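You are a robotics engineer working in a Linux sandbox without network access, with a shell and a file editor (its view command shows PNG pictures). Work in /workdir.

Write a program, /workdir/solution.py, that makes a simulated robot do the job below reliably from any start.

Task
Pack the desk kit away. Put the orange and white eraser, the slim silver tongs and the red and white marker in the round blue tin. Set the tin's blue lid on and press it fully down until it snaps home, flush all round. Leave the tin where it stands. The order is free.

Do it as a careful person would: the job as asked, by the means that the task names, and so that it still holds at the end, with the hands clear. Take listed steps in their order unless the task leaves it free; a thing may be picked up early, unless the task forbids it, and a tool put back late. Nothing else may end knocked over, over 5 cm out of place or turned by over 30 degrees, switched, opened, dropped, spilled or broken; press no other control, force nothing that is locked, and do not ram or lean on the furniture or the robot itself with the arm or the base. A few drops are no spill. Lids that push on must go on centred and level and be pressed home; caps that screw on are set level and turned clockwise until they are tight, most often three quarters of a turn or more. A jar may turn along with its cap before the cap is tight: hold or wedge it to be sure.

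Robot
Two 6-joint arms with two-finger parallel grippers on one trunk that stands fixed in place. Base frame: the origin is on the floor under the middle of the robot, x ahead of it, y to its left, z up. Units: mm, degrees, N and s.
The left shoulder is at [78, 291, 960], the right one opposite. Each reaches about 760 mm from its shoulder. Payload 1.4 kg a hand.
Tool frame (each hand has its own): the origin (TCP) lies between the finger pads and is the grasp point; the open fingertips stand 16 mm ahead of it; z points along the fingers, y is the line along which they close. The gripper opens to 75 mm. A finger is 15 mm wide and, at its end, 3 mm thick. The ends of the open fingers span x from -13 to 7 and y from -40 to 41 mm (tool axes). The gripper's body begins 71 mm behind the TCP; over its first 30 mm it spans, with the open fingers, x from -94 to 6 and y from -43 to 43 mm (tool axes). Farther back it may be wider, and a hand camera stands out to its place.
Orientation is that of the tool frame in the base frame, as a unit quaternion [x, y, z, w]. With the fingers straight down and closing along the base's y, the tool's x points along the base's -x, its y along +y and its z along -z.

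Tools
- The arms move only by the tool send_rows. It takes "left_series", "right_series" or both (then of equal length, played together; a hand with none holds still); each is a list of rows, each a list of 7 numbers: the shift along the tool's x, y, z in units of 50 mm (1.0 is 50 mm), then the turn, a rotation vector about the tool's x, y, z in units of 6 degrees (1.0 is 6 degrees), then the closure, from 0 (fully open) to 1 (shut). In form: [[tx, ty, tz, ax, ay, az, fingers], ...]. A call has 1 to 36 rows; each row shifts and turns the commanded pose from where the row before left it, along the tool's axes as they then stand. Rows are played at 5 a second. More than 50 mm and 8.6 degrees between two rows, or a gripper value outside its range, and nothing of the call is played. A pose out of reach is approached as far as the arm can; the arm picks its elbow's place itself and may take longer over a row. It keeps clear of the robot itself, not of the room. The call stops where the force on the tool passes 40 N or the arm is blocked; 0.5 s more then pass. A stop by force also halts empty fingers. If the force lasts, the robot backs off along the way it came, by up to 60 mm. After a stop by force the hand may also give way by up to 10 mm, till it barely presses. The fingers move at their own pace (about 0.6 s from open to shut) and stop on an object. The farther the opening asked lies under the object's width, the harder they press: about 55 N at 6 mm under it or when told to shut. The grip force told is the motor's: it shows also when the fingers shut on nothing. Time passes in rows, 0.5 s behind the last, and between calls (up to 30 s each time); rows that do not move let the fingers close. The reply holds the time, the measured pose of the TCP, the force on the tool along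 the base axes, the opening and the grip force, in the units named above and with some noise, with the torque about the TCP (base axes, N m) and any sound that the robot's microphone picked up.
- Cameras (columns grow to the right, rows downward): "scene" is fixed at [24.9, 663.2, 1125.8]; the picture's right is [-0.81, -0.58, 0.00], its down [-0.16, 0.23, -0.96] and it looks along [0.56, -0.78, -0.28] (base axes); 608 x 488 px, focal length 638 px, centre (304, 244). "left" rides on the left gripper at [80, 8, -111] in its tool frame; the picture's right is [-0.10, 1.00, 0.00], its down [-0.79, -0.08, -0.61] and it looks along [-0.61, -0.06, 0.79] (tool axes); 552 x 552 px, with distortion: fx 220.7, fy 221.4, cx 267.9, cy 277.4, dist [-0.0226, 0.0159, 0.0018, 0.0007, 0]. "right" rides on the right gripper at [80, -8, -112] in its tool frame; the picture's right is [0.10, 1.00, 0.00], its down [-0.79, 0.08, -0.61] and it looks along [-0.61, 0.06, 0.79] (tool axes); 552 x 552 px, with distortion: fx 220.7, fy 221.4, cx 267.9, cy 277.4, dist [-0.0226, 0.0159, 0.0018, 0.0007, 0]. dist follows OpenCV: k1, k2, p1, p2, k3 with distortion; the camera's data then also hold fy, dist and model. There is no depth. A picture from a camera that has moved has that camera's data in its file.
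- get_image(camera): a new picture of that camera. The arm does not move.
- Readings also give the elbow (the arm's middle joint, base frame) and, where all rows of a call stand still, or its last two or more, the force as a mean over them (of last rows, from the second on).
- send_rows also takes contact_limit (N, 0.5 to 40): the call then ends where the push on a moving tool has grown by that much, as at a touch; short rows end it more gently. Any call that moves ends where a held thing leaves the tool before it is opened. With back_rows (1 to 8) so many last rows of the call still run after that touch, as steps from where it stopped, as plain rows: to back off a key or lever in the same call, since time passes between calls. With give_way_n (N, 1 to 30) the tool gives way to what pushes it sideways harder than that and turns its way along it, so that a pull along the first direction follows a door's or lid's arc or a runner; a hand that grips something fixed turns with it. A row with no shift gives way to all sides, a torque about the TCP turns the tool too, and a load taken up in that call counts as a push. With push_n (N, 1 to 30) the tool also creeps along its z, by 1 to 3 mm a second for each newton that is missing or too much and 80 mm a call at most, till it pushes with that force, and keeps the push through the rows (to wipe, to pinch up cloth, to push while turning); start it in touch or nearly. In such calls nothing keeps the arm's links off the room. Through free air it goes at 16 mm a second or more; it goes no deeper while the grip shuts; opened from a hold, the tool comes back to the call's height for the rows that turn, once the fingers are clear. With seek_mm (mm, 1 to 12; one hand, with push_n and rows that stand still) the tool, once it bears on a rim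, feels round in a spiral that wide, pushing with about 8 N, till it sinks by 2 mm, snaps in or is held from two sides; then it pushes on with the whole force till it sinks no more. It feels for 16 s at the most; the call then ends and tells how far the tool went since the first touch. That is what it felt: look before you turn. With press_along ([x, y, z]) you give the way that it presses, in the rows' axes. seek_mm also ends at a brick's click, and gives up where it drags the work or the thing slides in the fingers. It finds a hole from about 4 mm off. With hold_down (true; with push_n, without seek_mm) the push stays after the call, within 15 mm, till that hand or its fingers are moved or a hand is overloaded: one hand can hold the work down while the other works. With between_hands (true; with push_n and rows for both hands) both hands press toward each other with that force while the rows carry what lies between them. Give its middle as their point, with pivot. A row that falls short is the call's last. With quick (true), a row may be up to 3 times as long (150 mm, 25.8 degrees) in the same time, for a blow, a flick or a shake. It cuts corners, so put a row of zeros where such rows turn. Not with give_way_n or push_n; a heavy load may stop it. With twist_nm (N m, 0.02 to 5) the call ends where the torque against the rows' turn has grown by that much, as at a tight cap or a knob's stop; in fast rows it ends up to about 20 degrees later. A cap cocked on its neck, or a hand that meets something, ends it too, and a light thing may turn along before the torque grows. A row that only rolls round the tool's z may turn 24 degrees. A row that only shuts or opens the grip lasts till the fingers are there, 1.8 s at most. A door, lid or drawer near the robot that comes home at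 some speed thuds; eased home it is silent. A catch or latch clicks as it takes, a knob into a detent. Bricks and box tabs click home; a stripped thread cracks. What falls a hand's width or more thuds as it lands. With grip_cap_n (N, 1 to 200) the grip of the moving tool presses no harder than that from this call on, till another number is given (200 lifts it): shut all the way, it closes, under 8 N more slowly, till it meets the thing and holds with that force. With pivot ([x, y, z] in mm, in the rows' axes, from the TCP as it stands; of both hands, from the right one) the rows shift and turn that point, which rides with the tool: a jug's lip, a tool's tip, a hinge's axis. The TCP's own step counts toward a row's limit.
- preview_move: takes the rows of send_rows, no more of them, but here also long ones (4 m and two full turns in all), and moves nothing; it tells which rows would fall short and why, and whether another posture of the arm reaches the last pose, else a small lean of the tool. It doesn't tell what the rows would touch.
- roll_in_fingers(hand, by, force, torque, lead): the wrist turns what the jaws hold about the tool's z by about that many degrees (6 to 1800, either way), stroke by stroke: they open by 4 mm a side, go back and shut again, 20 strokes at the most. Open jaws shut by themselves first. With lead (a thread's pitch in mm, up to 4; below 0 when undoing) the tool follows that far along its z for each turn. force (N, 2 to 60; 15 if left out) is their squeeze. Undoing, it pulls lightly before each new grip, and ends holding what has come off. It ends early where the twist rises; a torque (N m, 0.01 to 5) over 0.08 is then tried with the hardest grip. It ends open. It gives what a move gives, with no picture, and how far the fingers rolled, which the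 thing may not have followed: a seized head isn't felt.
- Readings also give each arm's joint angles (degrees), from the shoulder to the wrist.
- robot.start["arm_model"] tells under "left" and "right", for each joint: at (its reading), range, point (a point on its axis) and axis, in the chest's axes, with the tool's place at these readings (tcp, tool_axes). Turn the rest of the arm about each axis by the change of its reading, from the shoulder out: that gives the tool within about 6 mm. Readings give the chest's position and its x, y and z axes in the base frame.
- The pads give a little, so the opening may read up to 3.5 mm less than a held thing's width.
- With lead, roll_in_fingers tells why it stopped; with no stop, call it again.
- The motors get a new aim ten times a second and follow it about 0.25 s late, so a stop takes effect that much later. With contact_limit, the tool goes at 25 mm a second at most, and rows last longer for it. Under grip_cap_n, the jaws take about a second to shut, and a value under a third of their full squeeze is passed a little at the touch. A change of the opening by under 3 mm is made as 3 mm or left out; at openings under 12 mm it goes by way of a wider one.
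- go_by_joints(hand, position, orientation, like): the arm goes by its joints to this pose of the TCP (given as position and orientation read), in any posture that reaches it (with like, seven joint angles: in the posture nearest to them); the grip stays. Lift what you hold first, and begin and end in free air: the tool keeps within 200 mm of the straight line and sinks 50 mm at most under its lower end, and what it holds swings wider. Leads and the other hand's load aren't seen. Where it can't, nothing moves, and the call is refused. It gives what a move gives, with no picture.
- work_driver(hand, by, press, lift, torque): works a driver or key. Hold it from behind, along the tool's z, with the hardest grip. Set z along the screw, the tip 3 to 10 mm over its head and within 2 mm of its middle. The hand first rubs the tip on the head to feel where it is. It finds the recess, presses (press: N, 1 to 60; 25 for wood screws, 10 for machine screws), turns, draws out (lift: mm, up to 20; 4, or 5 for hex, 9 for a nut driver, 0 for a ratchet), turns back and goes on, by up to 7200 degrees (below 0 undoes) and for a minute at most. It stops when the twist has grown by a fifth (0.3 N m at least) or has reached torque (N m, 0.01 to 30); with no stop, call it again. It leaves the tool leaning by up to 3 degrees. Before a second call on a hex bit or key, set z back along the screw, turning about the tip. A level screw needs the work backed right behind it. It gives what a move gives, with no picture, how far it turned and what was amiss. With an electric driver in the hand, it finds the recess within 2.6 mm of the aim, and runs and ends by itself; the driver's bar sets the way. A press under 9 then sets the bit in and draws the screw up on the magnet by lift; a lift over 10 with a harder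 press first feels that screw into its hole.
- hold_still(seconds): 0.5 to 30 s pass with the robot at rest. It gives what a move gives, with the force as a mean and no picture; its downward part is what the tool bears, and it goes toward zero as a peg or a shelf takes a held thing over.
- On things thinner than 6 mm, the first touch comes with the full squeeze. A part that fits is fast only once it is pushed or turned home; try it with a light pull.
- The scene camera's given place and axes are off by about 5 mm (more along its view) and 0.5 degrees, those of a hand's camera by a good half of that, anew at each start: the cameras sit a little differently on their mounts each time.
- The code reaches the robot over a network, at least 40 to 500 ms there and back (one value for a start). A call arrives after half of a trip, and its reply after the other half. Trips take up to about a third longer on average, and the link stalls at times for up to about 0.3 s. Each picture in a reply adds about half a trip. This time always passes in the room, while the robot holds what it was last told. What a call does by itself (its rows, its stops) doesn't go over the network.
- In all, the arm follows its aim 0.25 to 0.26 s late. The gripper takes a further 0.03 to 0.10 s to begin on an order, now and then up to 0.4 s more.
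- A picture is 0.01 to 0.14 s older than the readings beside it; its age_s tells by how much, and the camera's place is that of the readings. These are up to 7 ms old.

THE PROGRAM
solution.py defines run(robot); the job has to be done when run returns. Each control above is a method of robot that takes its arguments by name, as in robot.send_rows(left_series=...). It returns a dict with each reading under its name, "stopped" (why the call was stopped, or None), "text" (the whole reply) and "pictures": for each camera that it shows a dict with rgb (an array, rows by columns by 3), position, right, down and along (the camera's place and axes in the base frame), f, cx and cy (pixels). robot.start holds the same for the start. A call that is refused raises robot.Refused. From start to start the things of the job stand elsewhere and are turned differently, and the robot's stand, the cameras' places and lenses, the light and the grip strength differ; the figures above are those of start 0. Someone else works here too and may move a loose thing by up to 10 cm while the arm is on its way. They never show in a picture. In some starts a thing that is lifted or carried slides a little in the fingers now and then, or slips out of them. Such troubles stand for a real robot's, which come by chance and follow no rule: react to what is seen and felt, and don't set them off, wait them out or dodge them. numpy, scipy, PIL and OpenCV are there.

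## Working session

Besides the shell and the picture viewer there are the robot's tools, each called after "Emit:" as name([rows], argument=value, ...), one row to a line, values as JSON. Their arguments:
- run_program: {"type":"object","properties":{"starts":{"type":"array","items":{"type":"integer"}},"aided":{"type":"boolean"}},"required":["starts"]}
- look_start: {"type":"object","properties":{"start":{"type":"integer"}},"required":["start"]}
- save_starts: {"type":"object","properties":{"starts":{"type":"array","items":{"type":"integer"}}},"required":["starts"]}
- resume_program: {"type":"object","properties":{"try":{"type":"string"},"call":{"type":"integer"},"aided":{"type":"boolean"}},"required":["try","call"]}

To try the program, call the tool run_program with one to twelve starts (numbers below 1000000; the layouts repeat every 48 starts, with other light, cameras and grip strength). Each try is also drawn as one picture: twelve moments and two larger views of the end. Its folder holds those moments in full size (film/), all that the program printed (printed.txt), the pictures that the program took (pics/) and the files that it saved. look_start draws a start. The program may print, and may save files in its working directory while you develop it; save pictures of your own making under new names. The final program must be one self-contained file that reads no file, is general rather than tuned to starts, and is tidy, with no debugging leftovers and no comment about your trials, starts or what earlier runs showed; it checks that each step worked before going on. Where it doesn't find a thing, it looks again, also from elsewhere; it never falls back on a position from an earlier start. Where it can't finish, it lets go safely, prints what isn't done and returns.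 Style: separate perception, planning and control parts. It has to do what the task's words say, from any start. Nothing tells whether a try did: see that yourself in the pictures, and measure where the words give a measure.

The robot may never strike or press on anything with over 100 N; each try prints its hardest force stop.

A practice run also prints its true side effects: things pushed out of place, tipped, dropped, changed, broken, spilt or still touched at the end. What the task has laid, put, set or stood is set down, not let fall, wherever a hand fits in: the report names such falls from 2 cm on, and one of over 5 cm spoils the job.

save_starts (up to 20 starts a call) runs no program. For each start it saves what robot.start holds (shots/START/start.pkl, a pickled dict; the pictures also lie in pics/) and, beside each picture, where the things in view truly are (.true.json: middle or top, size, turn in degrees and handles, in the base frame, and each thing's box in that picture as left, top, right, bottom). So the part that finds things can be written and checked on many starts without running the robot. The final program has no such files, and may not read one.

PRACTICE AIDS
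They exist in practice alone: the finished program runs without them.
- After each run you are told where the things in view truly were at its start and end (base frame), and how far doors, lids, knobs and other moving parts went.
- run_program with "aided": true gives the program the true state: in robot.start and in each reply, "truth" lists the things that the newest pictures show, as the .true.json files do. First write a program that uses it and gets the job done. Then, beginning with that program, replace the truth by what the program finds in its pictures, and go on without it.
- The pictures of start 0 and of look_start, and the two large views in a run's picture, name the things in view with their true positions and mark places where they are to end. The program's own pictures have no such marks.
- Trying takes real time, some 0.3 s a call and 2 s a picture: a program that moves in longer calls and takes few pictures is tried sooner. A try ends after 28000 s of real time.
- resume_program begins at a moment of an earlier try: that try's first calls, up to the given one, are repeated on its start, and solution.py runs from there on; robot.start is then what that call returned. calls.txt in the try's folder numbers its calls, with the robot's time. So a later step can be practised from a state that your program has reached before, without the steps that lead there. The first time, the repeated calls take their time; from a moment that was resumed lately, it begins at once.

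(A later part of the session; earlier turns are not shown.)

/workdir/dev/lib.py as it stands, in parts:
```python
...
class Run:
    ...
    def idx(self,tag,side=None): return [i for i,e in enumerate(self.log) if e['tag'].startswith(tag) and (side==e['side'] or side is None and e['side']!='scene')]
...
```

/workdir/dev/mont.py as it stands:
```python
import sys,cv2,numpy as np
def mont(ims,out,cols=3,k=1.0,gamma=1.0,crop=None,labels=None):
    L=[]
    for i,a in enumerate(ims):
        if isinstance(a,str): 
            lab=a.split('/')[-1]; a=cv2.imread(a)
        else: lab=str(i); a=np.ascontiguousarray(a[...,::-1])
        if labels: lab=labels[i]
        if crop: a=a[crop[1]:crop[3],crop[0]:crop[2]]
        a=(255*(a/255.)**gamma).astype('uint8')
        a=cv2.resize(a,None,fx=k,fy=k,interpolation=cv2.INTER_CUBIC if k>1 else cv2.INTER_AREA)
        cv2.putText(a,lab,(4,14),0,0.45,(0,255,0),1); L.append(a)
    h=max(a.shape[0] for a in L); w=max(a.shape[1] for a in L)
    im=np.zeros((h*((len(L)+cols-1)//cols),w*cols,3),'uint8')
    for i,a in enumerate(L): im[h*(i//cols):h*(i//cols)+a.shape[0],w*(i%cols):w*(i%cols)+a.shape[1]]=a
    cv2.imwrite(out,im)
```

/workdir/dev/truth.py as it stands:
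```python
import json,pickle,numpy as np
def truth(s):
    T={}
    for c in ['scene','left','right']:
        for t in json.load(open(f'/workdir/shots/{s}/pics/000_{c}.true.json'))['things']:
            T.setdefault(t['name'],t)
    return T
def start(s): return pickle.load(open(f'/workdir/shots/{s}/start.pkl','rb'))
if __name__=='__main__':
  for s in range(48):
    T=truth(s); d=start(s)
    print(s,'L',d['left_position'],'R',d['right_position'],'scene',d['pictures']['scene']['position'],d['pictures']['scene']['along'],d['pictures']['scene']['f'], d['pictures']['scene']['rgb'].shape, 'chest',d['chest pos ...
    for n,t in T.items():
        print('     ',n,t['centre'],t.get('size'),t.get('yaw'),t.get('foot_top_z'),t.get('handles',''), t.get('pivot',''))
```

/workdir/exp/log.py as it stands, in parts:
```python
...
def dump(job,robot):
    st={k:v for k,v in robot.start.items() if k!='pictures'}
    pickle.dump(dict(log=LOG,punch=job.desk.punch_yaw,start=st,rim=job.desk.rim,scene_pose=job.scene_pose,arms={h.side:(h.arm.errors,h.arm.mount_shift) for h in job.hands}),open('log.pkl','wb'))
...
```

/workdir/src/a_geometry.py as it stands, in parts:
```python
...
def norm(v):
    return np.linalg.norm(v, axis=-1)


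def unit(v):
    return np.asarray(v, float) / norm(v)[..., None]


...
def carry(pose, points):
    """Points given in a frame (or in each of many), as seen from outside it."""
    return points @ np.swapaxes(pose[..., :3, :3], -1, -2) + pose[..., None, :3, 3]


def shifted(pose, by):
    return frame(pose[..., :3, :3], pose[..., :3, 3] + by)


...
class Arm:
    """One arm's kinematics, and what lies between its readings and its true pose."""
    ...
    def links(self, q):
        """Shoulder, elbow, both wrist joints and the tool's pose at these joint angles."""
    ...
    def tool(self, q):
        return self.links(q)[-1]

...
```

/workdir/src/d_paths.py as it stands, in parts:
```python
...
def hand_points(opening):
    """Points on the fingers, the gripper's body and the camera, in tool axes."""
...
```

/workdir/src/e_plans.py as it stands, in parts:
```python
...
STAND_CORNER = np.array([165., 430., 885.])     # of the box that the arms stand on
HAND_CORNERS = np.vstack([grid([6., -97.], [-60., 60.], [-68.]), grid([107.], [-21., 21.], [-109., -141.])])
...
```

```bash
cd /workdir && cat runs/023_start101/log.txt | cut -c1-330 | sed -n 1,200p | grep -v "  fit" | head -120
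```

```text
[36 #26] cal left [396.5 415.3 807.8] [ 2.2  1.8 -3.6]
[90 #61] cal right [396.5 415.3 807.8] [-5.   0.3  3.2]
[101 #67] found marker 0.71
[101 #67] found eraser 0.87
[101 #67] found tongs 0.71
[126 #76] plan left 0.34 Grasp(crosswise=False, lean=array([15.3]), along=array([-4.8]), roll=array([2.8]), skew=array([-1.7]), side=array([-0.1]), margin=array([11.7]))
[134 #80] recheck 0.77 (np.float64(0.63), array([ 1.2, -3.1]), np.float64(-1.0)) (np.float64(0.63), array([ 1.2, -3.1]), np.float64(-1.0))
[134 #80]    truth hover: true-prior [-0.5 -8.2] true-seen [-0.6 -4.8]
[138 #82] down [ 1.4  0.5 -0.7]
[141 #84] shut 15.5 [ 0.1  0.5 -0.4]
[143 #86]    truth held marker true-model(out,left,up) [-1.8 -3.1 -0.4] tilt 1 model tilt 0.55 z [772.0, 791.0]
[143 #86] release 0.22 air 0.0 [  2.8 -37.8 -28. ]
[152 #90] lower -6.0 [ 0.  -0.2  0.3]
[153 #91] lower 2.0 [-0.3  0.2 -0.6]
[154 #92] lower 10.0 [-0.6 -0.4 -7.9]
[155 #93] lower 18.0 [ -0.1  -0.7 -12.5]
[155 #94]    truth set marker true-model(out,left,up) [ 2.6 -0.4  2. ] tilt 8 model tilt 8.51 z [765.0, 793.0]
[172 #104]    seen in tin True
[172 #104]    inside marker pen [  4.6 -41.1 -34. ] yaw 46.0 tilt 18 [764.0, 787.0] (seen)
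[172 #105] tin [-0.1  0.2  0. ]
[172 #105] plan left 0.54 Grasp(crosswise=False, lean=array([-5.]), along=array([-0.2]), roll=array([7.4]), skew=array([-3.7]), side=array([-0.7]), margin=array([10.2]))
[186 #109] recheck 0.77 (np.float64(0.71), array([-0.6,  0.8]), np.float64(-0.4)) (np.float64(0.71), array([-0.6,  0.8]), np.float64(-0.3))
[186 #109]    truth hover: true-prior [2.  0.1] true-seen [ 3.  -0.2]
[189 #111] down [0.3 0.3 1.3]
[192 #113] shut 21.5 [3.3 3.3 2.5]
[194 #115]    truth held eraser true-model(out,left,up) [ 3.4 -0.7  1.8] tilt 1 model tilt 1.1 z [775.0, 787.0]
[194 #115] release 0.11 air 0.0 [-22.9 -36.8 -31. ]
[203 #119] lower -6.0 [-2.  -0.9 -3.3]
[204 #120] lower 2.0 [ -2.7  -0.9 -10.7]
[204 #121]    truth set eraser true-model(out,left,up) [3.5 0.  2.1] tilt 7 model tilt 4.84 z [783.0, 797.0]
[220 #131]    seen in tin True
[220 #131]    inside marker pen [  2.  -57.3 -60. ] yaw 49.0 tilt 151 [725.0, 774.0] (seen)
[220 #131]    inside eraser [-35.3 -51.4 -48. ] yaw 49.0 tilt 70 [744.0, 779.0] (seen)
[220 #132] tin [0.1 0.  0. ]
[220 #132] plan left 0.33 Grasp(crosswise=False, lean=array([15.9]), along=array([-10.4]), roll=array([0.6]), skew=array([3.4]), side=array([-0.8]), margin=array([14.]))
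[228 #134]    !! ["left hand out of reach, approached as far as the arm can: row 13 (row 13: the arm would meet the robot's body; short by 10.0 mm and 0.0 degrees)"]
[231 #135]    !! ["left hand out of reach, approached as far as the arm can: row 7 (row 7: the arm would meet the robot's body; short by 11.0 mm and 0.0 degrees)"]
[232 #137] recheck 0.77 (np.float64(0.76), array([-1.1, -0.1]), np.float64(-0.1)) (np.float64(0.76), array([-1.1, -0.1]), np.float64(-0.1))
[232 #137]    truth hover: true-prior [-3.9  2.4] true-seen [-4.6  1.5]
[234 #138]    !! ["left hand out of reach, approached as far as the arm can: row 1 (row 1: the arm would meet the robot's body; short by 12.0 mm and 1.0 degrees)"]
[234 #138] TROUBLE tongs the left hand did not get to its place
[249 #148] locate tongs 0.87 [194.2 468.9 726.3]
[249 #148] plan left 0.32 Grasp(crosswise=False, lean=array([13.9]), along=array([-11.6]), roll=array([0.9]), skew=array([3.7]), side=array([-0.3]), margin=array([12.3]))
[258 #150]    !! ["left hand out of reach, approached as far as the arm can: row 12 (row 12: the arm would meet the robot's body; short by 12.0 mm and 0.0 degrees)"]
[260 #151]    !! ["left hand out of reach, approached as far as the arm can: row 7 (row 7: the arm would meet the robot's body; short by 11.0 mm and 0.0 degrees)"]
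[261 #153] recheck 0.77 (np.float64(0.75), array([-2.8,  2.3]), np.float64(0.6)) (np.float64(0.75), array([-2.8,  2.3]), np.float64(0.5))
[261 #153]    truth hover: true-prior [-2.   1.6] true-seen [-5.6  1.3]
[263 #154]    !! ["left hand out of reach, approached as far as the arm can: row 1 (row 1: the arm would meet the robot's body; short by 11.0 mm and 1.0 degrees)"]
[263 #154] TROUBLE tongs the left hand did not get to its place
[278 #164] locate tongs 0.87 [193.9 469.3 726.3]
[278 #164] plan left 0.32 Grasp(crosswise=False, lean=array([15.2]), along=array([-10.6]), roll=array([0.6]), skew=array([2.2]), side=array([-0.6]), margin=array([12.6]))
[287 #166]    !! ["left hand out of reach, approached as far as the arm can: row 11 (row 11: the arm would meet the robot's body; short by 16.0 mm and 0.0 degrees)"]
[289 #167]    !! ["left hand out of reach, approached as far as the arm can: row 7 (row 7: the arm would meet the robot's body; short by 12.0 mm and 0.0 degrees)"]
[290 #169] recheck 0.77 (np.float64(0.76), array([-2.5,  1.6]), np.float64(0.2)) (np.float64(0.76), array([-2.5,  1.6]), np.float64(0.2))
[290 #169]    truth hover: true-prior [-2.5  1.6] true-seen [-5.5  1. ]
[292 #170]    !! ["left hand out of reach, approached as far as the arm can: row 1 (row 1: the arm would meet the robot's body; short by 11.0 mm and 1.0 degrees)"]
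[292 #170] TROUBLE tongs the left hand did not get to its place
[307 #180] locate tongs 0.87 [193.7 469.6 726.3]
[307 #180] plan left 0.34 Grasp(crosswise=False, lean=array([15.1]), along=array([-10.1]), roll=array([0.7]), skew=array([4.]), side=array([-0.4]), margin=array([10.7]))
[316 #182]    !! ["left hand out of reach, approached as far as the arm can: row 12 (row 12: the arm would meet the robot's body; short by 13.0 mm and 0.0 degrees)"]
[318 #183]    !! ["left hand out of reach, approached as far as the arm can: row 7 (row 7: the arm would meet the robot's body; short by 11.0 mm and 0.0 degrees)"]
[319 #185] recheck 0.77 (np.float64(0.76), array([-2. ,  1.3]), np.float64(0.6)) (np.float64(0.76), array([-2. ,  1.3]), np.float64(0.6))
[319 #185]    truth hover: true-prior [-2.8  1.7] true-seen [-5.1  1.2]
[321 #186]    !! ["left hand out of reach, approached as far as the arm can: row 1 (row 1: the arm would meet the robot's body; short by 10.0 mm and 1.0 degrees)"]
[321 #186] TROUBLE tongs the left hand did not get to its place
[336 #196] locate tongs 0.87 [194.3 469.  726.3]
[336 #196] plan left 0.32 Grasp(crosswise=False, lean=array([15.5]), along=array([-13.1]), roll=array([0.1]), skew=array([2.8]), side=array([-0.6]), margin=array([13.7]))
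[345 #198]    !! ["left hand out of reach, approached as far as the arm can: row 12 (row 12: the arm would meet the robot's body; short by 15.0 mm and 0.0 degrees)"]
[347 #199]    !! ["left hand out of reach, approached as far as the arm can: row 5 (row 5: the arm would meet the robot's body; short by 15.0 mm and 0.0 degrees)"]
[348 #201] recheck 0.77 (np.float64(0.76), array([-2.8,  1.9]), np.float64(0.3)) (np.float64(0.76), array([-2.8,  1.9]), np.float64(0.3))
[348 #201]    truth hover: true-prior [-2.   1.7] true-seen [-5.3  1.1]
[349 #202]    !! ["left hand out of reach, approached as far as the arm can: row 1 (row 1: the arm would meet the robot's body; short by 11.0 mm and 1.0 degrees)"]
[349 #202] TROUBLE tongs the left hand did not get to its place
[365 #212] locate tongs 0.87 [194.  469.7 726.3]
[365 #212] plan left 0.37 Grasp(crosswise=False, lean=array([14.5]), along=array([-11.9]), roll=array([-0.6]), skew=array([-3.4]), side=array([0.8]), margin=array([12.9]))
[376 #214]    !! ["left hand out of reach, approached as far as the arm can: row 21 (row 21: the arm would meet the robot's body; short by 13.0 mm and 0.0 degrees)"]
[377 #215]    !! ["left hand out of reach, approached as far as the arm can: row 4 (row 4: the arm would meet the robot's body; short by 19.0 mm and 0.0 degrees)"]
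[378 #217] recheck 0.77 (np.float64(0.78), array([-1.3,  1.2]), np.float64(0.8)) (np.float64(0.78), array([-1.3,  1.2]), np.float64(0.8))
[378 #217]    truth hover: true-prior [-2.7  2. ] true-seen [-4.4  1.9]
[380 #218]    !! ["left hand out of reach, approached as far as the arm can: row 1 (row 1: the arm would meet the robot's body; short by 12.0 mm and 1.0 degrees)"]
[380 #218] TROUBLE tongs the left hand did not get to its place
```

```bash
cd /workdir && grep -h "robot's body\|robot itself\|other arm" -r runs/*/log.txt runs/*/printed.txt 2>/dev/null | cut -c1-260 | sort | uniq -c | sort -rn | head -30; ls dev exp; ls runs/023_start101
```

```text
      1 left hand out of reach, approached as far as the arm can: row 1 (row 1: the arm would meet the robot's body; short by 7.0 mm and 1.0 degrees)
      1 [380 #218]    !! ["left hand out of reach, approached as far as the arm can: row 1 (row 1: the arm would meet the robot's body; short by 12.0 mm and 1.0 degrees)"]
      1 [377 #215]    !! ["left hand out of reach, approached as far as the arm can: row 4 (row 4: the arm would meet the robot's body; short by 19.0 mm and 0.0 degrees)"]
      1 [376 #214]    !! ["left hand out of reach, approached as far as the arm can: row 21 (row 21: the arm would meet the robot's body; short by 13.0 mm and 0.0 degrees)"]
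      1 [349 #202]    !! ["left hand out of reach, approached as far as the arm can: row 1 (row 1: the arm would meet the robot's body; short by 11.0 mm and 1.0 degrees)"]
      1 [347 #199]    !! ["left hand out of reach, approached as far as the arm can: row 5 (row 5: the arm would meet the robot's body; short by 15.0 mm and 0.0 degrees)"]
      1 [345 #198]    !! ["left hand out of reach, approached as far as the arm can: row 12 (row 12: the arm would meet the robot's body; short by 15.0 mm and 0.0 degrees)"]
      1 [321 #186]    !! ["left hand out of reach, approached as far as the arm can: row 1 (row 1: the arm would meet the robot's body; short by 10.0 mm and 1.0 degrees)"]
      1 [318 #183]    !! ["left hand out of reach, approached as far as the arm can: row 7 (row 7: the arm would meet the robot's body; short by 11.0 mm and 0.0 degrees)"]
      1 [316 #182]    !! ["left hand out of reach, approached as far as the arm can: row 12 (row 12: the arm would meet the robot's body; short by 13.0 mm and 0.0 degrees)"]
      1 [292 #170]    !! ["left hand out of reach, approached as far as the arm can: row 1 (row 1: the arm would meet the robot's body; short by 11.0 mm and 1.0 degrees)"]
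      1 [289 #167]    !! ["left hand out of reach, approached as far as the arm can: row 7 (row 7: the arm would meet the robot's body; short by 12.0 mm and 0.0 degrees)"]
      1 [287 #166]    !! ["left hand out of reach, approached as far as the arm can: row 11 (row 11: the arm would meet the robot's body; short by 16.0 mm and 0.0 degrees)"]
      1 [263 #154]    !! ["left hand out of reach, approached as far as the arm can: row 1 (row 1: the arm would meet the robot's body; short by 11.0 mm and 1.0 degrees)"]
      1 [260 #151]    !! ["left hand out of reach, approached as far as the arm can: row 7 (row 7: the arm would meet the robot's body; short by 11.0 mm and 0.0 degrees)"]
      1 [258 #150]    !! ["left hand out of reach, approached as far as the arm can: row 12 (row 12: the arm would meet the robot's body; short by 12.0 mm and 0.0 degrees)"]
      1 [234 #138]    !! ["left hand out of reach, approached as far as the arm can: row 1 (row 1: the arm would meet the robot's body; short by 12.0 mm and 1.0 degrees)"]
      1 [231 #135]    !! ["left hand out of reach, approached as far as the arm can: row 7 (row 7: the arm would meet the robot's body; short by 11.0 mm and 0.0 degrees)"]
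      1 [228 #134]    !! ["left hand out of reach, approached as far as the arm can: row 13 (row 13: the arm would meet the robot's body; short by 10.0 mm and 0.0 degrees)"]
      1 50 800 40 45 260.0 left hand would fall short: row 1 (row 1: the arm would meet the robot's body; short by 77.0 mm and 18.0 degrees; another posture of the arm reaches the last pose)
      1 50 800 40 0 340.0 left hand would fall short: row 1 (row 1: the arm would meet the robot's body; short by 44.0 mm and 6.0 degrees; another posture of the arm reaches the last pose)
      1 50 800 40 0 260.0 left hand would fall short: row 1 (row 1: the arm would meet the robot's body; short by 171.0 mm and 25.0 degrees; no clear posture reaches the last pose from here; it does with the tool turned by [-27.0, 1.0, -14.0] degrees about the base ax
      1 50 800 20 45 240.0 left hand would fall short: row 1 (row 1: the arm would meet the robot's body; short by 65.0 mm and 15.0 degrees; another posture of the arm reaches the last pose)
      1 50 800 20 45 220.0 left hand would fall short: row 1 (row 1: the arm would meet the robot's body; short by 80.0 mm and 19.0 degrees; another posture of the arm reaches the last pose)
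      1 50 800 20 45 180.0 left hand would fall short: row 1 (row 1: the arm would meet the robot's body; short by 105.0 mm and 26.0 degrees; no clear posture reaches the last pose from here)
      1 50 800 20 0 230.0 left hand would fall short: row 1 (row 1: the arm would meet the robot's body; short by 129.0 mm and 17.0 degrees; another posture of the arm reaches the last pose)
      1 50 800 20 0 220.0 left hand would fall short: row 1 (row 1: the arm would meet the robot's body; short by 142.0 mm and 19.0 degrees; another posture of the arm reaches the last pose)
      1 50 800 20 0 180.0 left hand would fall short: row 1 (row 1: the arm would meet the robot's body; short by 153.0 mm and 21.0 degrees; no clear posture reaches the last pose from here; it does with the tool turned by [-15.0, -1.0, -4.0] degrees about the base ax
      1 50 800 0 45 220.0 left hand would fall short: row 1 (row 1: the arm would meet the robot's body; short by 59.0 mm and 14.0 degrees; another posture of the arm reaches the last pose)
      1 50 800 0 45 180.0 left hand would fall short: row 1 (row 1: the arm would meet the robot's body; short by 101.0 mm and 25.0 degrees; no clear posture reaches the last pose from here)
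dev:
G.pkl
base.py
c1.pkl
cal.pkl
cam.py
fit1.py
kin.py
lib.py
lin.pkl
mont.py
o.txt
p0.txt
p1.txt
plot.py
r1.py
rim2.py
scene0.png
scene1.png
scene2.png
scene3.png
t1.py
t10.py
t11.py
t12.py
t2.py
t20.py
t21.py
t22.py
t23.py
t24.py
t25.py
t3.py
t30.py
t4.py
t40.py
t41.py
t42.py
t43.py
t44.py
t45.py
t46.py
t47.py
t48.py
t49.py
t5.py
t50.py
t51.py
t52.py
t53.py
t6.py
t60.py
t61.py
t62.py
t63.py
t64.py
t65.py
t66.py
t67.py
t7.py
t70.py
t71.py
t72.py
t73.py
t74.py
t75.py
t76.py
t8.py
t9.py
truth.py
v2.png
v20.png
v7.png
z.png

exp:
common.py
e1.py
e10.py
e11.py
e12.py
e2.py
e3.py
e4.py
e5.py
e6.py
e7.py
e8.py
e9.py
log.py
calls.txt
film
film.png
log.pkl
log.txt
pics
printed.txt
solution.py
```

```bash
cd /workdir && cat > dev/t80.py <<'E'
from lib import *
r=Run('023_start101')
for i in r.idx('hover tongs'):
    e=r.log[i]; a=r.arms[e['side']]; sh,el,wr,kn,tool=a.links(e['q'])
    c=carry(tool,HAND_CORNERS)
    g=(np.abs(c)-STAND_CORNER).max(1)
    print('q',e['q'],'tcp',tool[:3,3],'wrist',wr,'kn',kn,'gap',g.min().round(1),HAND_CORNERS[g.argmin()],c[g.argmin()])
    print('   axes x',tool[:3,0].round(2).tolist(),'z',tool[:3,2].round(2).tolist())
print(r.arms['left'].errors)
E
cd dev && python3 t80.py; grep -l "robot's body" ../runs/*/printed.txt; cat ../exp/e10.py | head -60
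```

```text
q [-45.6   6.  143.7  35.4 108.   96.2] tcp [197.1 454.1 796.1] wrist [ 216.2  459.6 1041.2] kn [211.5 454.8 967.5] gap 18.2 [  6.  60. -68.] [183.2 393.  862. ]
   axes x [0.73, -0.6, -0.32] z [-0.28, 0.16, -0.95]
q [-46.6   5.8 143.8  35.4 105.9  95.1] tcp [198.4 451.5 796.4] wrist [ 213.   461.9 1041.8] kn [208.6 457.2 968.1] gap 18.1 [  6.  60. -68.] [183.1 392.3 863.6]
   axes x [0.74, -0.61, -0.28] z [-0.26, 0.13, -0.96]
q [-45.4   6.1 144.   34.4 107.4  94.5] tcp [199.5 452.8 794.8] wrist [ 216.1  458.5 1040.2] kn [212.  454.4 966.4] gap 18.1 [  6.  60. -68.] [183.1 392.7 861. ]
   axes x [0.72, -0.63, -0.3] z [-0.26, 0.16, -0.95]
q [-45.9   6.5 143.8  34.6 107.2  95.6] tcp [198.6 453.7 794. ] wrist [ 215.5  460.5 1039.3] kn [211.1 456.  965.6] gap 18.8 [  6.  60. -68.] [183.8 393.3 860.3]
   axes x [0.73, -0.61, -0.3] z [-0.27, 0.15, -0.95]
q [-44.5   5.4 144.4  34.8 107.7  96.6] tcp [200.3 450.4 796. ] wrist [ 216.8  454.3 1041.3] kn [212.6 450.1 967.6] gap 19.9 [  6.  60. -68.] [184.9 389.2 861.3]
   axes x [0.73, -0.61, -0.31] z [-0.27, 0.16, -0.95]
q [ -53.3    1.5  140.1   45.7   77.7 -100. ] tcp [175.7 466.5 824.6] wrist [ 195.2  481.3 1069.4] kn [189.6 473.8 996. ] gap 15.0 [  6. -60. -68.] [121.6 445.  894.4]
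   axes x [-0.68, 0.69, -0.23] z [0.1, -0.23, -0.97]
[-0.   0.2 -0.1 -2.6 -1.8 -3.2 -7.8  1.   0.3  0.3 -0.3  0.2  0.1 -0.3 -0.  -0.1 -0.  -0. ]
../runs/019_start0/printed.txt

import pickle
def run(robot):
    hand=Hand(robot,'left'); arm=hand.arm; rnd=np.random.default_rng(1); out=[]
    cur=arm.tool(hand.aim)
    for n in range(260):
        y=rnd.uniform(0,620); z=rnd.uniform(730,800)
        way=np.array([-1.,0,0]); a=np.array([400.,y,z])
        if n%4==3: way=np.array([0,-1.,0]); a=np.array([rnd.uniform(100,220),720,z])
        b=a+way*(330 if n%4<3 else 400)
        ax=hand_axes(arm.azimuth(a+way*200),rnd.uniform(-15,25),rnd.uniform(-75,75))
        P=[cur,frame(ax,a+UP*200),frame(ax,a),frame(ax,b)]
        rows=[[*map(float,np.r_[s/50,r/6]),0.] for s,r in (difference(p,q) for p,q in zip(P,P[1:]))]
        out.append((P[2],P[3],robot.preview_move(left_series=rows)['text']))
    pickle.dump(out,open('probe.pkl','wb'))
```

View /workdir/runs/023_start101/film.png

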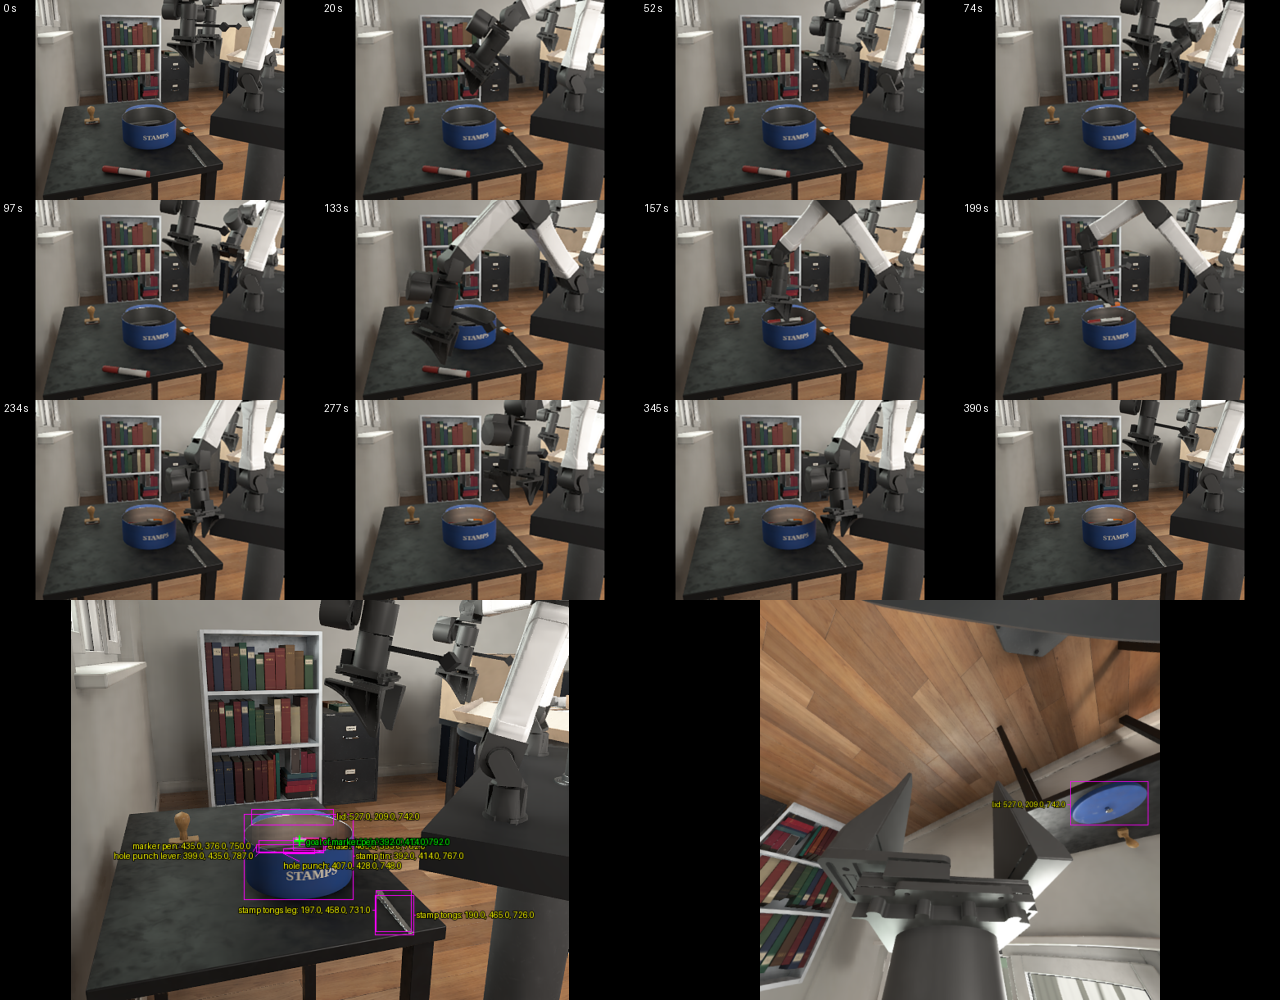

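```bash
cd /workdir && ls runs/019_start0 runs/02[01]* | head -40; grep -l probe dev/*.py; cat dev/t6[0-3].py | head -120
```

```text
runs/019_start0:
calls.txt
film
film.png
log.txt
pics
printed.txt
solution.py

runs/020_start0:
calls.txt
film
film.png
pics
printed.txt
probe.pkl
solution.py

runs/021_start2:
calls.txt
film
film.png
log.pkl
log.txt
pics
printed.txt
solution.py

runs/021_start35:
calls.txt
film
film.png
log.txt
pics
printed.txt
solution.py
dev/t66.py
from lib import *
R=Run('017_start2')
ims=[];labels=[]
for i in R.idx('hover'):
    e=R.log[i]; c=R.cam(i); im=u8(c.rgb).copy()
    d=R.desk(e['known'])
    for k,t in d.things.items():
        for sec in k.sections: draw(im,c.project(carry(t.pose,sec)),(0,255,0))
    ims.append(im); labels.append(f"{i} {e['tag']} {e['side']}")
mont(ims,'/workdir/pics/t60.png',3,1,1.,labels=labels)
from lib import *
for R in runs('017_*'):
  for i in R.idx('hover'):
    e=R.log[i]; c=R.cam(i); d=R.desk(e['known']); n=e['tag'].split()[1]
    if n=='lid': 
        P=frame(origin=d.lid); secs=LID_SECTIONS; reach=(15,15,0,0,0,0)
    else:
        k=[k for k in KINDS if k.name==n][0]; P=d.things[k].pose; secs=k.sections; reach=(14,8,0,0,0,9)
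    out=[]
    for sh in ([3,2,0],[25,0,0],[-25,0,0],[0,30,0],[0,-30,0],[50,20,0]):
        p,s=fit_edges(c,R.rim,secs,P@frame(origin=sh),reach)
        out.append(f"{s:.2f}{difference(P,p)[0][:2]}")
    print(R.name,i,n,*out)
R=Run('017_start1')
ims=[];labels=[]
for t in ('held','over','set','inside'):
  for i in R.idx(t):
    e=R.log[i]; c=R.cam(i); im=u8(c.rgb).copy()
    if t=='inside' and i+1 not in R.idx(t): continue
    ims.append(im); labels.append(f"{i} {e['tag']} {e['side']}")
mont(ims,'/workdir/pics/t61.png',4,.8,.8,labels=labels)
from lib import *
R=Run('018_start2')
rim,score=search_tin(develop(start(2)['pictures']['scene'])); print(rim,score)
arm=R.arms['left']; arm.errors=arm.USUAL; arm.mount_shift=np.zeros(3)
views=[]; S={}; ims=[]
for n,i in enumerate(R.idx('cal','left')):
    v=R.view(i); views.append(v)
    t=trace_rim(v.placed(),rim,9. if S else 15.)
    im=u8(v.camera.rgb).copy()
    draw(im,v.placed().project(circle(rim,RIM_RADIUS,60)),(255,0,0))
    if t:
        S[n]=v,t[0]
        for p in t[0]: cv2.circle(im,tuple(np.round(p).astype(int)),1,(0,255,0),-1)
        rim,m=calibrate(arm,list(S.values()),rim,40.); print(n,len(t[0]),rim,m.round(2).tolist())
    ims.append(im[:340])
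mont(ims,'/workdir/pics/t62.png',4,.8)
from lib import *
import glob
ims=[]
for r in ('017_start2','018_start2'):
    f=sorted(glob.glob(f'/workdir/runs/{r}/pics/*scene.png'))[0]; print(f)
    pic=json.load(open(f[:-4]+'.json')); pic['rgb']=cv2.imread(f)[...,::-1]
    c=develop(pic); rim,score=search_tin(c); print(rim,score)
    im=u8(c.rgb).copy()
    draw(im,c.project(circle(rim,98,60)),(255,0,0)); draw(im,c.project(circle(rim-85*UP,98,60)),(255,0,0))
    draw(im,c.project(circle(np.array([570,25,810.]),98,60)),(0,255,0))
    ims.append(im)
mont(ims,'/workdir/pics/t63.png',2,1.3)
for s in range(48):
    c=develop(start(s)['pictures']['scene']); rim,score=search_tin(c); print(s,rim-np.r_[truth(s)['stamp tin']['centre'][:2],810],round(score,2),end=' | ')
```

```bash
cd /workdir && cat dev/t66.py; cat > dev/t81.py <<'E'
from lib import *
import re
D=pickle.load(open('/workdir/runs/020_start0/probe.pkl','rb'))
for a,b,t in D[:8]: print(a[:3,3],b[:3,3],t[:250])
print(start(0)['chest position'],start(5)['chest position'],[start(s)['chest position'] for s in range(1,48,6)])
E
cd dev; python3 t81.py
```

```text
from lib import *
import re
arm=Arm(start(0),'left')
O=pickle.load(open('/workdir/runs/020_start0/probe.pkl','rb'))
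C=[];free=[]
for a,b,t in O:
    m=re.search(r"\(row (\d): (.*?); short by ([\d.]+) mm and ([\d.]+)",t)
    if not m: free.append((a,b)); continue
    if m[1]=='3' and 'body' in m[2]:
        way=unit((b-a)[:3,3]); C.append((shifted(b,-way*float(m[3])),way,float(m[4])))
print(len(C),len(free),O[0][2][:400])
pts=hand_points(75.)
for P,way,ang in sorted(C,key=lambda c:(c[1][0],c[0][1,3]))[::3]:
    W=carry(P,pts); 
    k=W[:,0].argmin() if way[0] else W[:,1].argmin()
    print(way[:2],'tcp',P[:3,3],'nearest',W[k],'tool',pts[k],ang)
[400.  317.3 796.5] [ 70.  317.3 796.5] left hand would fall short: row 1, 3 (row 1: joint 4 at its end (1 is at the shoulder); short by 112.0 mm and 41.0 degrees; no clear posture reaches the last pose from here)
[400.  193.3 759.6] [ 70.  193.3 759.6] left hand would fall short: row 3 (row 3: the arm would meet the robot's body; short by 187.0 mm and 0.0 degrees; no clear posture reaches the last pose from here)
[400.  340.7 731.9] [ 70.  340.7 731.9] left hand would fall short: row 3 (row 3: the arm would meet the robot's body; short by 221.0 mm and 0.0 degrees; no clear posture reaches the last pose from here)
[136.4 720.  785.2] [136.4 320.  785.2] left hand would fall short: row 3 (row 3: the arm would meet the robot's body; short by 180.0 mm and 0.0 degrees; no clear posture reaches the last pose from here)
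[400.  249.9 744.2] [ 70.  249.9 744.2] left hand would fall short: row 3 (row 3: the arm would meet the robot's body; short by 173.0 mm and 0.0 degrees; no clear posture reaches the last pose from here)
[400.  173.9 764. ] [ 70.  173.9 764. ] left hand would fall short: row 3 (row 3: the arm would meet the robot's body; short by 225.0 mm and 0.0 degrees; no clear posture reaches the last pose from here)
[400.  449.4 767.9] [ 70.  449.4 767.9] left hand would fall short: row 3 (row 3: the arm would meet the robot's body; short by 104.0 mm and 0.0 degrees; no clear posture reaches the last pose from here)
[113.9 720.  766.1] [113.9 320.  766.1] left hand would fall short: row 3 (row 3: the arm would meet the robot's body; short by 215.0 mm and 0.0 degrees; no clear posture reaches the last pose from here)
[-0.0, -0.1, 960.0] [0.1, -0.1, 959.8] [[-0.0, 0.1, 960.1], [0.1, -0.2, 960.0], [0.3, 0.1, 960.0], [-0.1, 0.1, 960.1], [-0.2, 0.2, 960.2], [0.0, 0.1, 960.0], [0.1, 0.2, 960.1], [0.1, 0.0, 959.9]]
```

```bash
cd /workdir && cat > dev/t81.py <<'E'
from lib import *
import re
arm=Arm(start(0),'left')
O=pickle.load(open('/workdir/runs/020_start0/probe.pkl','rb'))
C=[]
for a,b,t in O:
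    m=re.search(r"\(row (\d): (.*?); short by ([\d.]+) mm and ([\d.]+)",t)
    if m and m[1]=='3' and 'body' in m[2] and float(m[4])<1.5:
        way=unit((b-a)[:3,3]); C.append(shifted(b,-way*float(m[3])))
r=Run('023_start101')
n0=len(C)
for i in r.idx('hover tongs'): C.append(arm.tool(r.log[i]['q']))
C=np.array(C); print(len(C))
def gaps(C,corners,S): 
    W=carry(C,corners); d=np.abs(W)-S
    return np.where((d>0).any(2),norm(np.maximum(d,0)),d.max(2))
g=gaps(C,HAND_CORNERS,STAND_CORNER)
print(np.percentile(g.min(1),[0,5,25,50,75,95,100]))
for k in np.argsort(-g.min(1))[:25]:
    print(k>=n0,g[k].min().round(1),HAND_CORNERS[g[k].argmin()],'tcp',C[k,:3,3],'base -x in tool',(-C[k,0,:3]).round(2).tolist(), 'z of', carry(C[k],HAND_CORNERS)[g[k].argmin()])
print()
for k in np.argsort(g.min(1))[:12]:
    print(k>=n0,g[k].min().round(1),HAND_CORNERS[g[k].argmin()],'tcp',C[k,:3,3],'base -x in tool',(-C[k,0,:3]).round(2).tolist(), 'z of', carry(C[k],HAND_CORNERS)[g[k].argmin()])
pickle.dump(C,open('C.pkl','wb'))
E
cd dev; python3 t81.py
```

```text
174
[-30.6 -22.8 -15.9  -8.    1.3  10.4  19.9]
True 19.9 [  6.  60. -68.] tcp [200.3 450.2 796.1] base -x in tool [-0.73, 0.63, 0.27] z of [184.9 389.  861.4]
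True 18.8 [  6.  60. -68.] tcp [198.6 453.5 794.1] base -x in tool [-0.73, 0.62, 0.27] z of [183.8 393.1 860.4]
True 18.2 [  6.  60. -68.] tcp [197.1 453.9 796.2] base -x in tool [-0.73, 0.62, 0.28] z of [183.2 392.8 862.1]
True 18.1 [  6.  60. -68.] tcp [198.4 451.3 796.5] base -x in tool [-0.74, 0.62, 0.26] z of [183.1 392.1 863.7]
True 18.1 [  6.  60. -68.] tcp [199.5 452.6 794.9] base -x in tool [-0.72, 0.65, 0.26] z of [183.1 392.5 861.1]
True 17.6 [  6. -60. -68.] tcp [175.7 466.3 824.7] base -x in tool [0.68, -0.72, -0.1] z of [121.6 444.8 894.5]
False 13.6 [  6. -60. -68.] tcp [158.  406.8 794.1] base -x in tool [0.91, 0.42, 0.01] z of [178.6 350.4 862.4]
False 11.0 [  6.  60. -68.] tcp [230.  428.6 788.3] base -x in tool [-0.33, 0.94, 0.01] z of [176.  403.7 857. ]
False 10.8 [  6.  60. -68.] tcp [231.  372.6 736.9] base -x in tool [-0.1, 0.99, 0.06] z of [175.8 362.8 808.4]
False 10.3 [  6.  60. -68.] tcp [248.  417.5 794.3] base -x in tool [-0.16, 0.96, -0.24] z of [175.3 391.5 842.2]
False 9.0 [  6. -60. -68.] tcp [166.4 516.  755.3] base -x in tool [0.97, -0.15, -0.16] z of [140.4 439.  796. ]
False 7.3 [  6. -60. -68.] tcp [216.  239.1 731.4] base -x in tool [0.39, -0.9, 0.19] z of [172.3 214.3 807.1]
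False 7.2 [  6. -60. -68.] tcp [136.4 500.  785.2] base -x in tool [0.96, 0.28, -0.02] z of [145.9 437.2 850.2]
False 6.5 [  6.  60. -68.] tcp [107.5 509.  777.2] base -x in tool [-0.86, 0.51, -0.07] z of [ 77.5 436.5 823.1]
False 5.8 [  6.  60. -68.] tcp [193. 465. 798.] base -x in tool [-0.15, 0.98, -0.15] z of [125.2 435.8 851. ]
False 5.7 [  6.  60. -68.] tcp [195.6 473.  796.8] base -x in tool [-0.35, 0.93, -0.11] z of [134.5 435.7 852.9]
False 5.7 [  6. -60. -68.] tcp [127.2 505.  800. ] base -x in tool [0.97, 0.25, -0.05] z of [133.1 435.7 858.5]
False 5.3 [  6. -60. -68.] tcp [190.  444.8 749.3] base -x in tool [0.92, -0.37, 0.12] z of [170.3 400.2 826.1]
False 5.1 [ 107.   21. -109.] tcp [217.  283.2 799.1] base -x in tool [0.99, 0.08, -0.15] z of [ 93.4 297.2 890.1]
False 5.1 [  6.  60. -68.] tcp [218.  336.9 759.9] base -x in tool [0.09, 0.98, 0.17] z of [170.1 339.7 837.1]
False 5.0 [  6.  60. -68.] tcp [175.8 492.  744.1] base -x in tool [-0.61, 0.78, -0.14] z of [123.2 435.  791.4]
False 4.6 [  6. -60. -68.] tcp [216.  208.9 778.3] base -x in tool [0.56, -0.82, 0.09] z of [169.6 175.5 848.9]
False 4.3 [  6.  60. -68.] tcp [196.3 486.  773.9] base -x in tool [-0.5, 0.84, -0.18] z of [136.1 434.3 818.1]
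False 4.2 [  6. -60. -68.] tcp [154.  514.  758.1] base -x in tool [0.99, 0.07, -0.15] z of [142.3 434.2 799.9]
False 4.0 [  6.  60. -68.] tcp [144.2 485.  775.5] base -x in tool [-0.64, 0.76, -0.05] z of [ 99.1 434.  835.7]

False -30.6 [ 107.  -21. -109.] tcp [205.  453.9 788.1] base -x in tool [0.94, 0.26, -0.24] z of [ 84.2 384.7 854.4]
False -30.5 [ 107.   21. -109.] tcp [117.8 513.  782.7] base -x in tool [-0.23, 0.97, -0.08] z of [113.8 376.6 854.5]
False -28.9 [ 107.  -21. -109.] tcp [246.  115.3 789.8] base -x in tool [0.67, -0.71, -0.21] z of [136.  200.7 856.1]
False -28.1 [ 107.  -21. -109.] tcp [117.6 533.  790.5] base -x in tool [0.4, 0.91, -0.08] z of [ 84.2 397.9 856.9]
False -27.5 [ 107.  -21. -109.] tcp [132.  534.2 794.5] base -x in tool [0.26, 0.95, -0.2] z of [102.6 396.6 857.5]
False -26.3 [ 107.   21. -109.] tcp [165.1 471.  797.4] base -x in tool [-0.12, 0.98, -0.17] z of [138.7 330.8 855.9]
False -25.4 [ 107.   21. -109.] tcp [214.4 423.  787.9] base -x in tool [0.65, 0.74, -0.18] z of [110.4 334.6 859.6]
False -25.1 [ 107.  -21. -109.] tcp [266.  177.6 796.3] base -x in tool [0.89, -0.35, -0.3] z of [131.  216.6 859.9]
False -22.9 [ 107.  -21. -141.] tcp [246.  248.7 754.6] base -x in tool [0.3, -0.88, -0.38] z of [142.1 358.8 848.7]
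False -22.7 [ 107.  -21. -141.] tcp [274.  257.1 762.4] base -x in tool [0.66, -0.67, -0.33] z of [142.3 329.6 858.2]
False -22.7 [ 107.  -21. -109.] tcp [135.6 518.  763.3] base -x in tool [0.62, 0.79, -0.05] z of [ 81.3 407.3 855.8]
False -22.4 [ 107.  -21. -109.] tcp [253.  275.8 770.6] base -x in tool [0.58, -0.76, -0.3] z of [142.6 352.2 846.4]
```

```bash
cd /workdir && cat > dev/t82.py <<'E'
from lib import *
C=pickle.load(open('C.pkl','rb'))
def edges(x0,x1,w,z0,z1,n=7):
    t=np.linspace(0,1,n); P=[]
    for y in (-w,w):
        for z in (z0,z1): P.append(np.c_[x0+(x1-x0)*t,y+0*t,z+0*t])
        for x in (x0,x1): P.append(np.c_[x+0*t,y+0*t,z0+(z1-z0)*t])
    for x in (x0,x1):
        for z in (z0,z1): P.append(np.c_[x+0*t,-w+2*w*t,z+0*t])
    return np.vstack(P)
def gap(p):
    X,Y,Zt,Zb,x0,x1,w,z0,z1,cx,cw,cz0,cz1=p
    pts=np.vstack([edges(x0,x1,w,z0,z1,9),edges(70,cx,cw,cz0,cz1,3)])
    W=carry(C,pts); d=np.stack([W[...,0]-X,np.abs(W[...,1])-Y,np.maximum(W[...,2]-Zt,Zb-W[...,2])],-1)
    return np.where((d>0).any(2),norm(np.maximum(d,0)),d.max(2)).min(1)
p0=np.array([165,430,885,800,-97,6,60,-68,-100,107,21,-109,-141.])
s=least_squares(lambda p:np.r_[gap(p),(p-p0)*.1],p0,loss='soft_l1',f_scale=3)
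print(s.x); g=gap(s.x); print(np.percentile(g,[0,5,25,50,75,95,100]),g[-6:])
for k in np.argsort(-np.abs(g))[:15]: print(k,g[k].round(1),C[k,:3,3],(-C[k,0,:3]).round(2).tolist())
E
cd dev; python3 t82.py
```

```text
[ 165.   430.5  855.2  788.7  -90.7    8.    62.8  -54.2  -69.1   98.8   11.5 -104.9 -129.8]
[-8.9 -5.6 -1.7 -0.2  1.5  9.3 29.7] [ 1.2  1.9 -0.2 -0.9  0.3 27.9]
139 29.7 [217.  283.2 799.1] [0.99, 0.08, -0.15]
173 27.9 [175.7 466.3 824.7] [0.68, -0.72, -0.1]
45 25.3 [219.  247.6 796.3] [0.97, -0.14, -0.18]
84 17.7 [127.9 498.  795.1] [0.33, 0.94, -0.07]
62 15.3 [ 81. 496. 775.] [-0.34, 0.94, -0.08]
132 11.7 [147.  467.5 774.9] [0.22, 0.97, -0.08]
119 11.1 [224.  519.4 730.7] [0.33, 0.94, -0.04]
122 10.1 [243.  431.5 739.1] [0.38, 0.91, -0.15]
112 9.7 [226.  508.9 746.6] [0.19, 0.97, -0.16]
108 9.1 [186.  534.8 757.4] [-0.14, 0.98, -0.12]
92 -8.9 [253.  275.8 770.6] [0.58, -0.76, -0.3]
93 8.8 [261.  308.3 736.9] [0.68, 0.73, -0.1]
48 8.8 [215.  306.3 766.6] [0.99, 0.15, -0.07]
129 8.7 [171.4 549.  744.9] [0.05, 1.0, -0.05]
91 8.5 [240.  518.6 745.3] [0.47, 0.88, -0.08]
```

```bash
cd /workdir && cat > dev/t83.py <<'E'
from lib import *
C=pickle.load(open('C.pkl','rb'))
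def gap(p,pts):
    X,Y,Zt,Zb,m=p
    W=carry(C,pts); d=np.stack([W[...,0]-X,np.abs(W[...,1])-Y,np.maximum(W[...,2]-Zt,Zb-W[...,2])],-1)
    return np.where((d>0).any(2),norm(np.maximum(d,0)),d.max(2)).min(1)-m
p0=np.array([150,415,850,800,15.])
for op in (75.,40.,0.):
    pts=hand_points(op)
    s=least_squares(lambda p:np.r_[gap(p,pts),(p-p0)*.05],p0,loss='soft_l1',f_scale=3)
    print(op,s.x,s.cost); g=gap(s.x,pts); print(np.percentile(g,[0,5,25,50,75,95,100]),g[-6:])
pts=hand_points(75.)
for S in ((165,430,865),):
    W=carry(C,pts); g=(np.abs(W)-S).max(2).min(1); print(np.percentile(g,[0,5,25,50,75,95,100]),g[-6:])
    for k in np.argsort(-g)[:8]: print(k,g[k].round(1),C[k,:3,3],(-C[k,0,:3]).round(2).tolist())
E
cd dev; python3 t83.py
```

```text
75.0 [169.8 430.3 861.  742.   -6.3] 1840.6168878654207
[-18.2 -12.7  -3.8  -0.1   3.3   9.9  32.1] [-1.9 -3.1 -1.3 -1.6 -5.3 -1.5]
40.0 [258.  476.8 858.2 843.7  -6.1] 361.04533353533907
[-1.2 -1.2 -1.  -0.6  0.5  7.2 12.8] [-0.7 -0.8 -1.  -0.2 -0.9 -0.7]
0.0 [289.5 535.9 850.3 859.6   5.4] 307.7167689216569
[-0.8 -0.7 -0.7 -0.5  0.1  6.1 12.6] [-0.4 -0.6 -0.7 -0.3 -0.5 -0.4]
[-22.1 -17.   -9.9  -3.8   0.1   5.3  25.1] [ -7.8  -9.1  -7.2  -7.6 -11.2  -5.4]
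139 25.1 [217.  283.2 799.1] [0.99, 0.08, -0.15]
45 17.6 [219.  247.6 796.3] [0.97, -0.14, -0.18]
84 9.8 [127.9 498.  795.1] [0.33, 0.94, -0.07]
62 7.9 [ 81. 496. 775.] [-0.34, 0.94, -0.08]
107 7.3 [240.  184.5 757.1] [-0.23, -0.97, 0.11]
121 6.6 [248.   82.8 786.4] [-0.18, -0.98, -0.09]
22 6.1 [219.  370.1 794.2] [0.87, 0.45, -0.19]
53 5.8 [230.  428.6 788.3] [-0.33, 0.94, 0.01]
```

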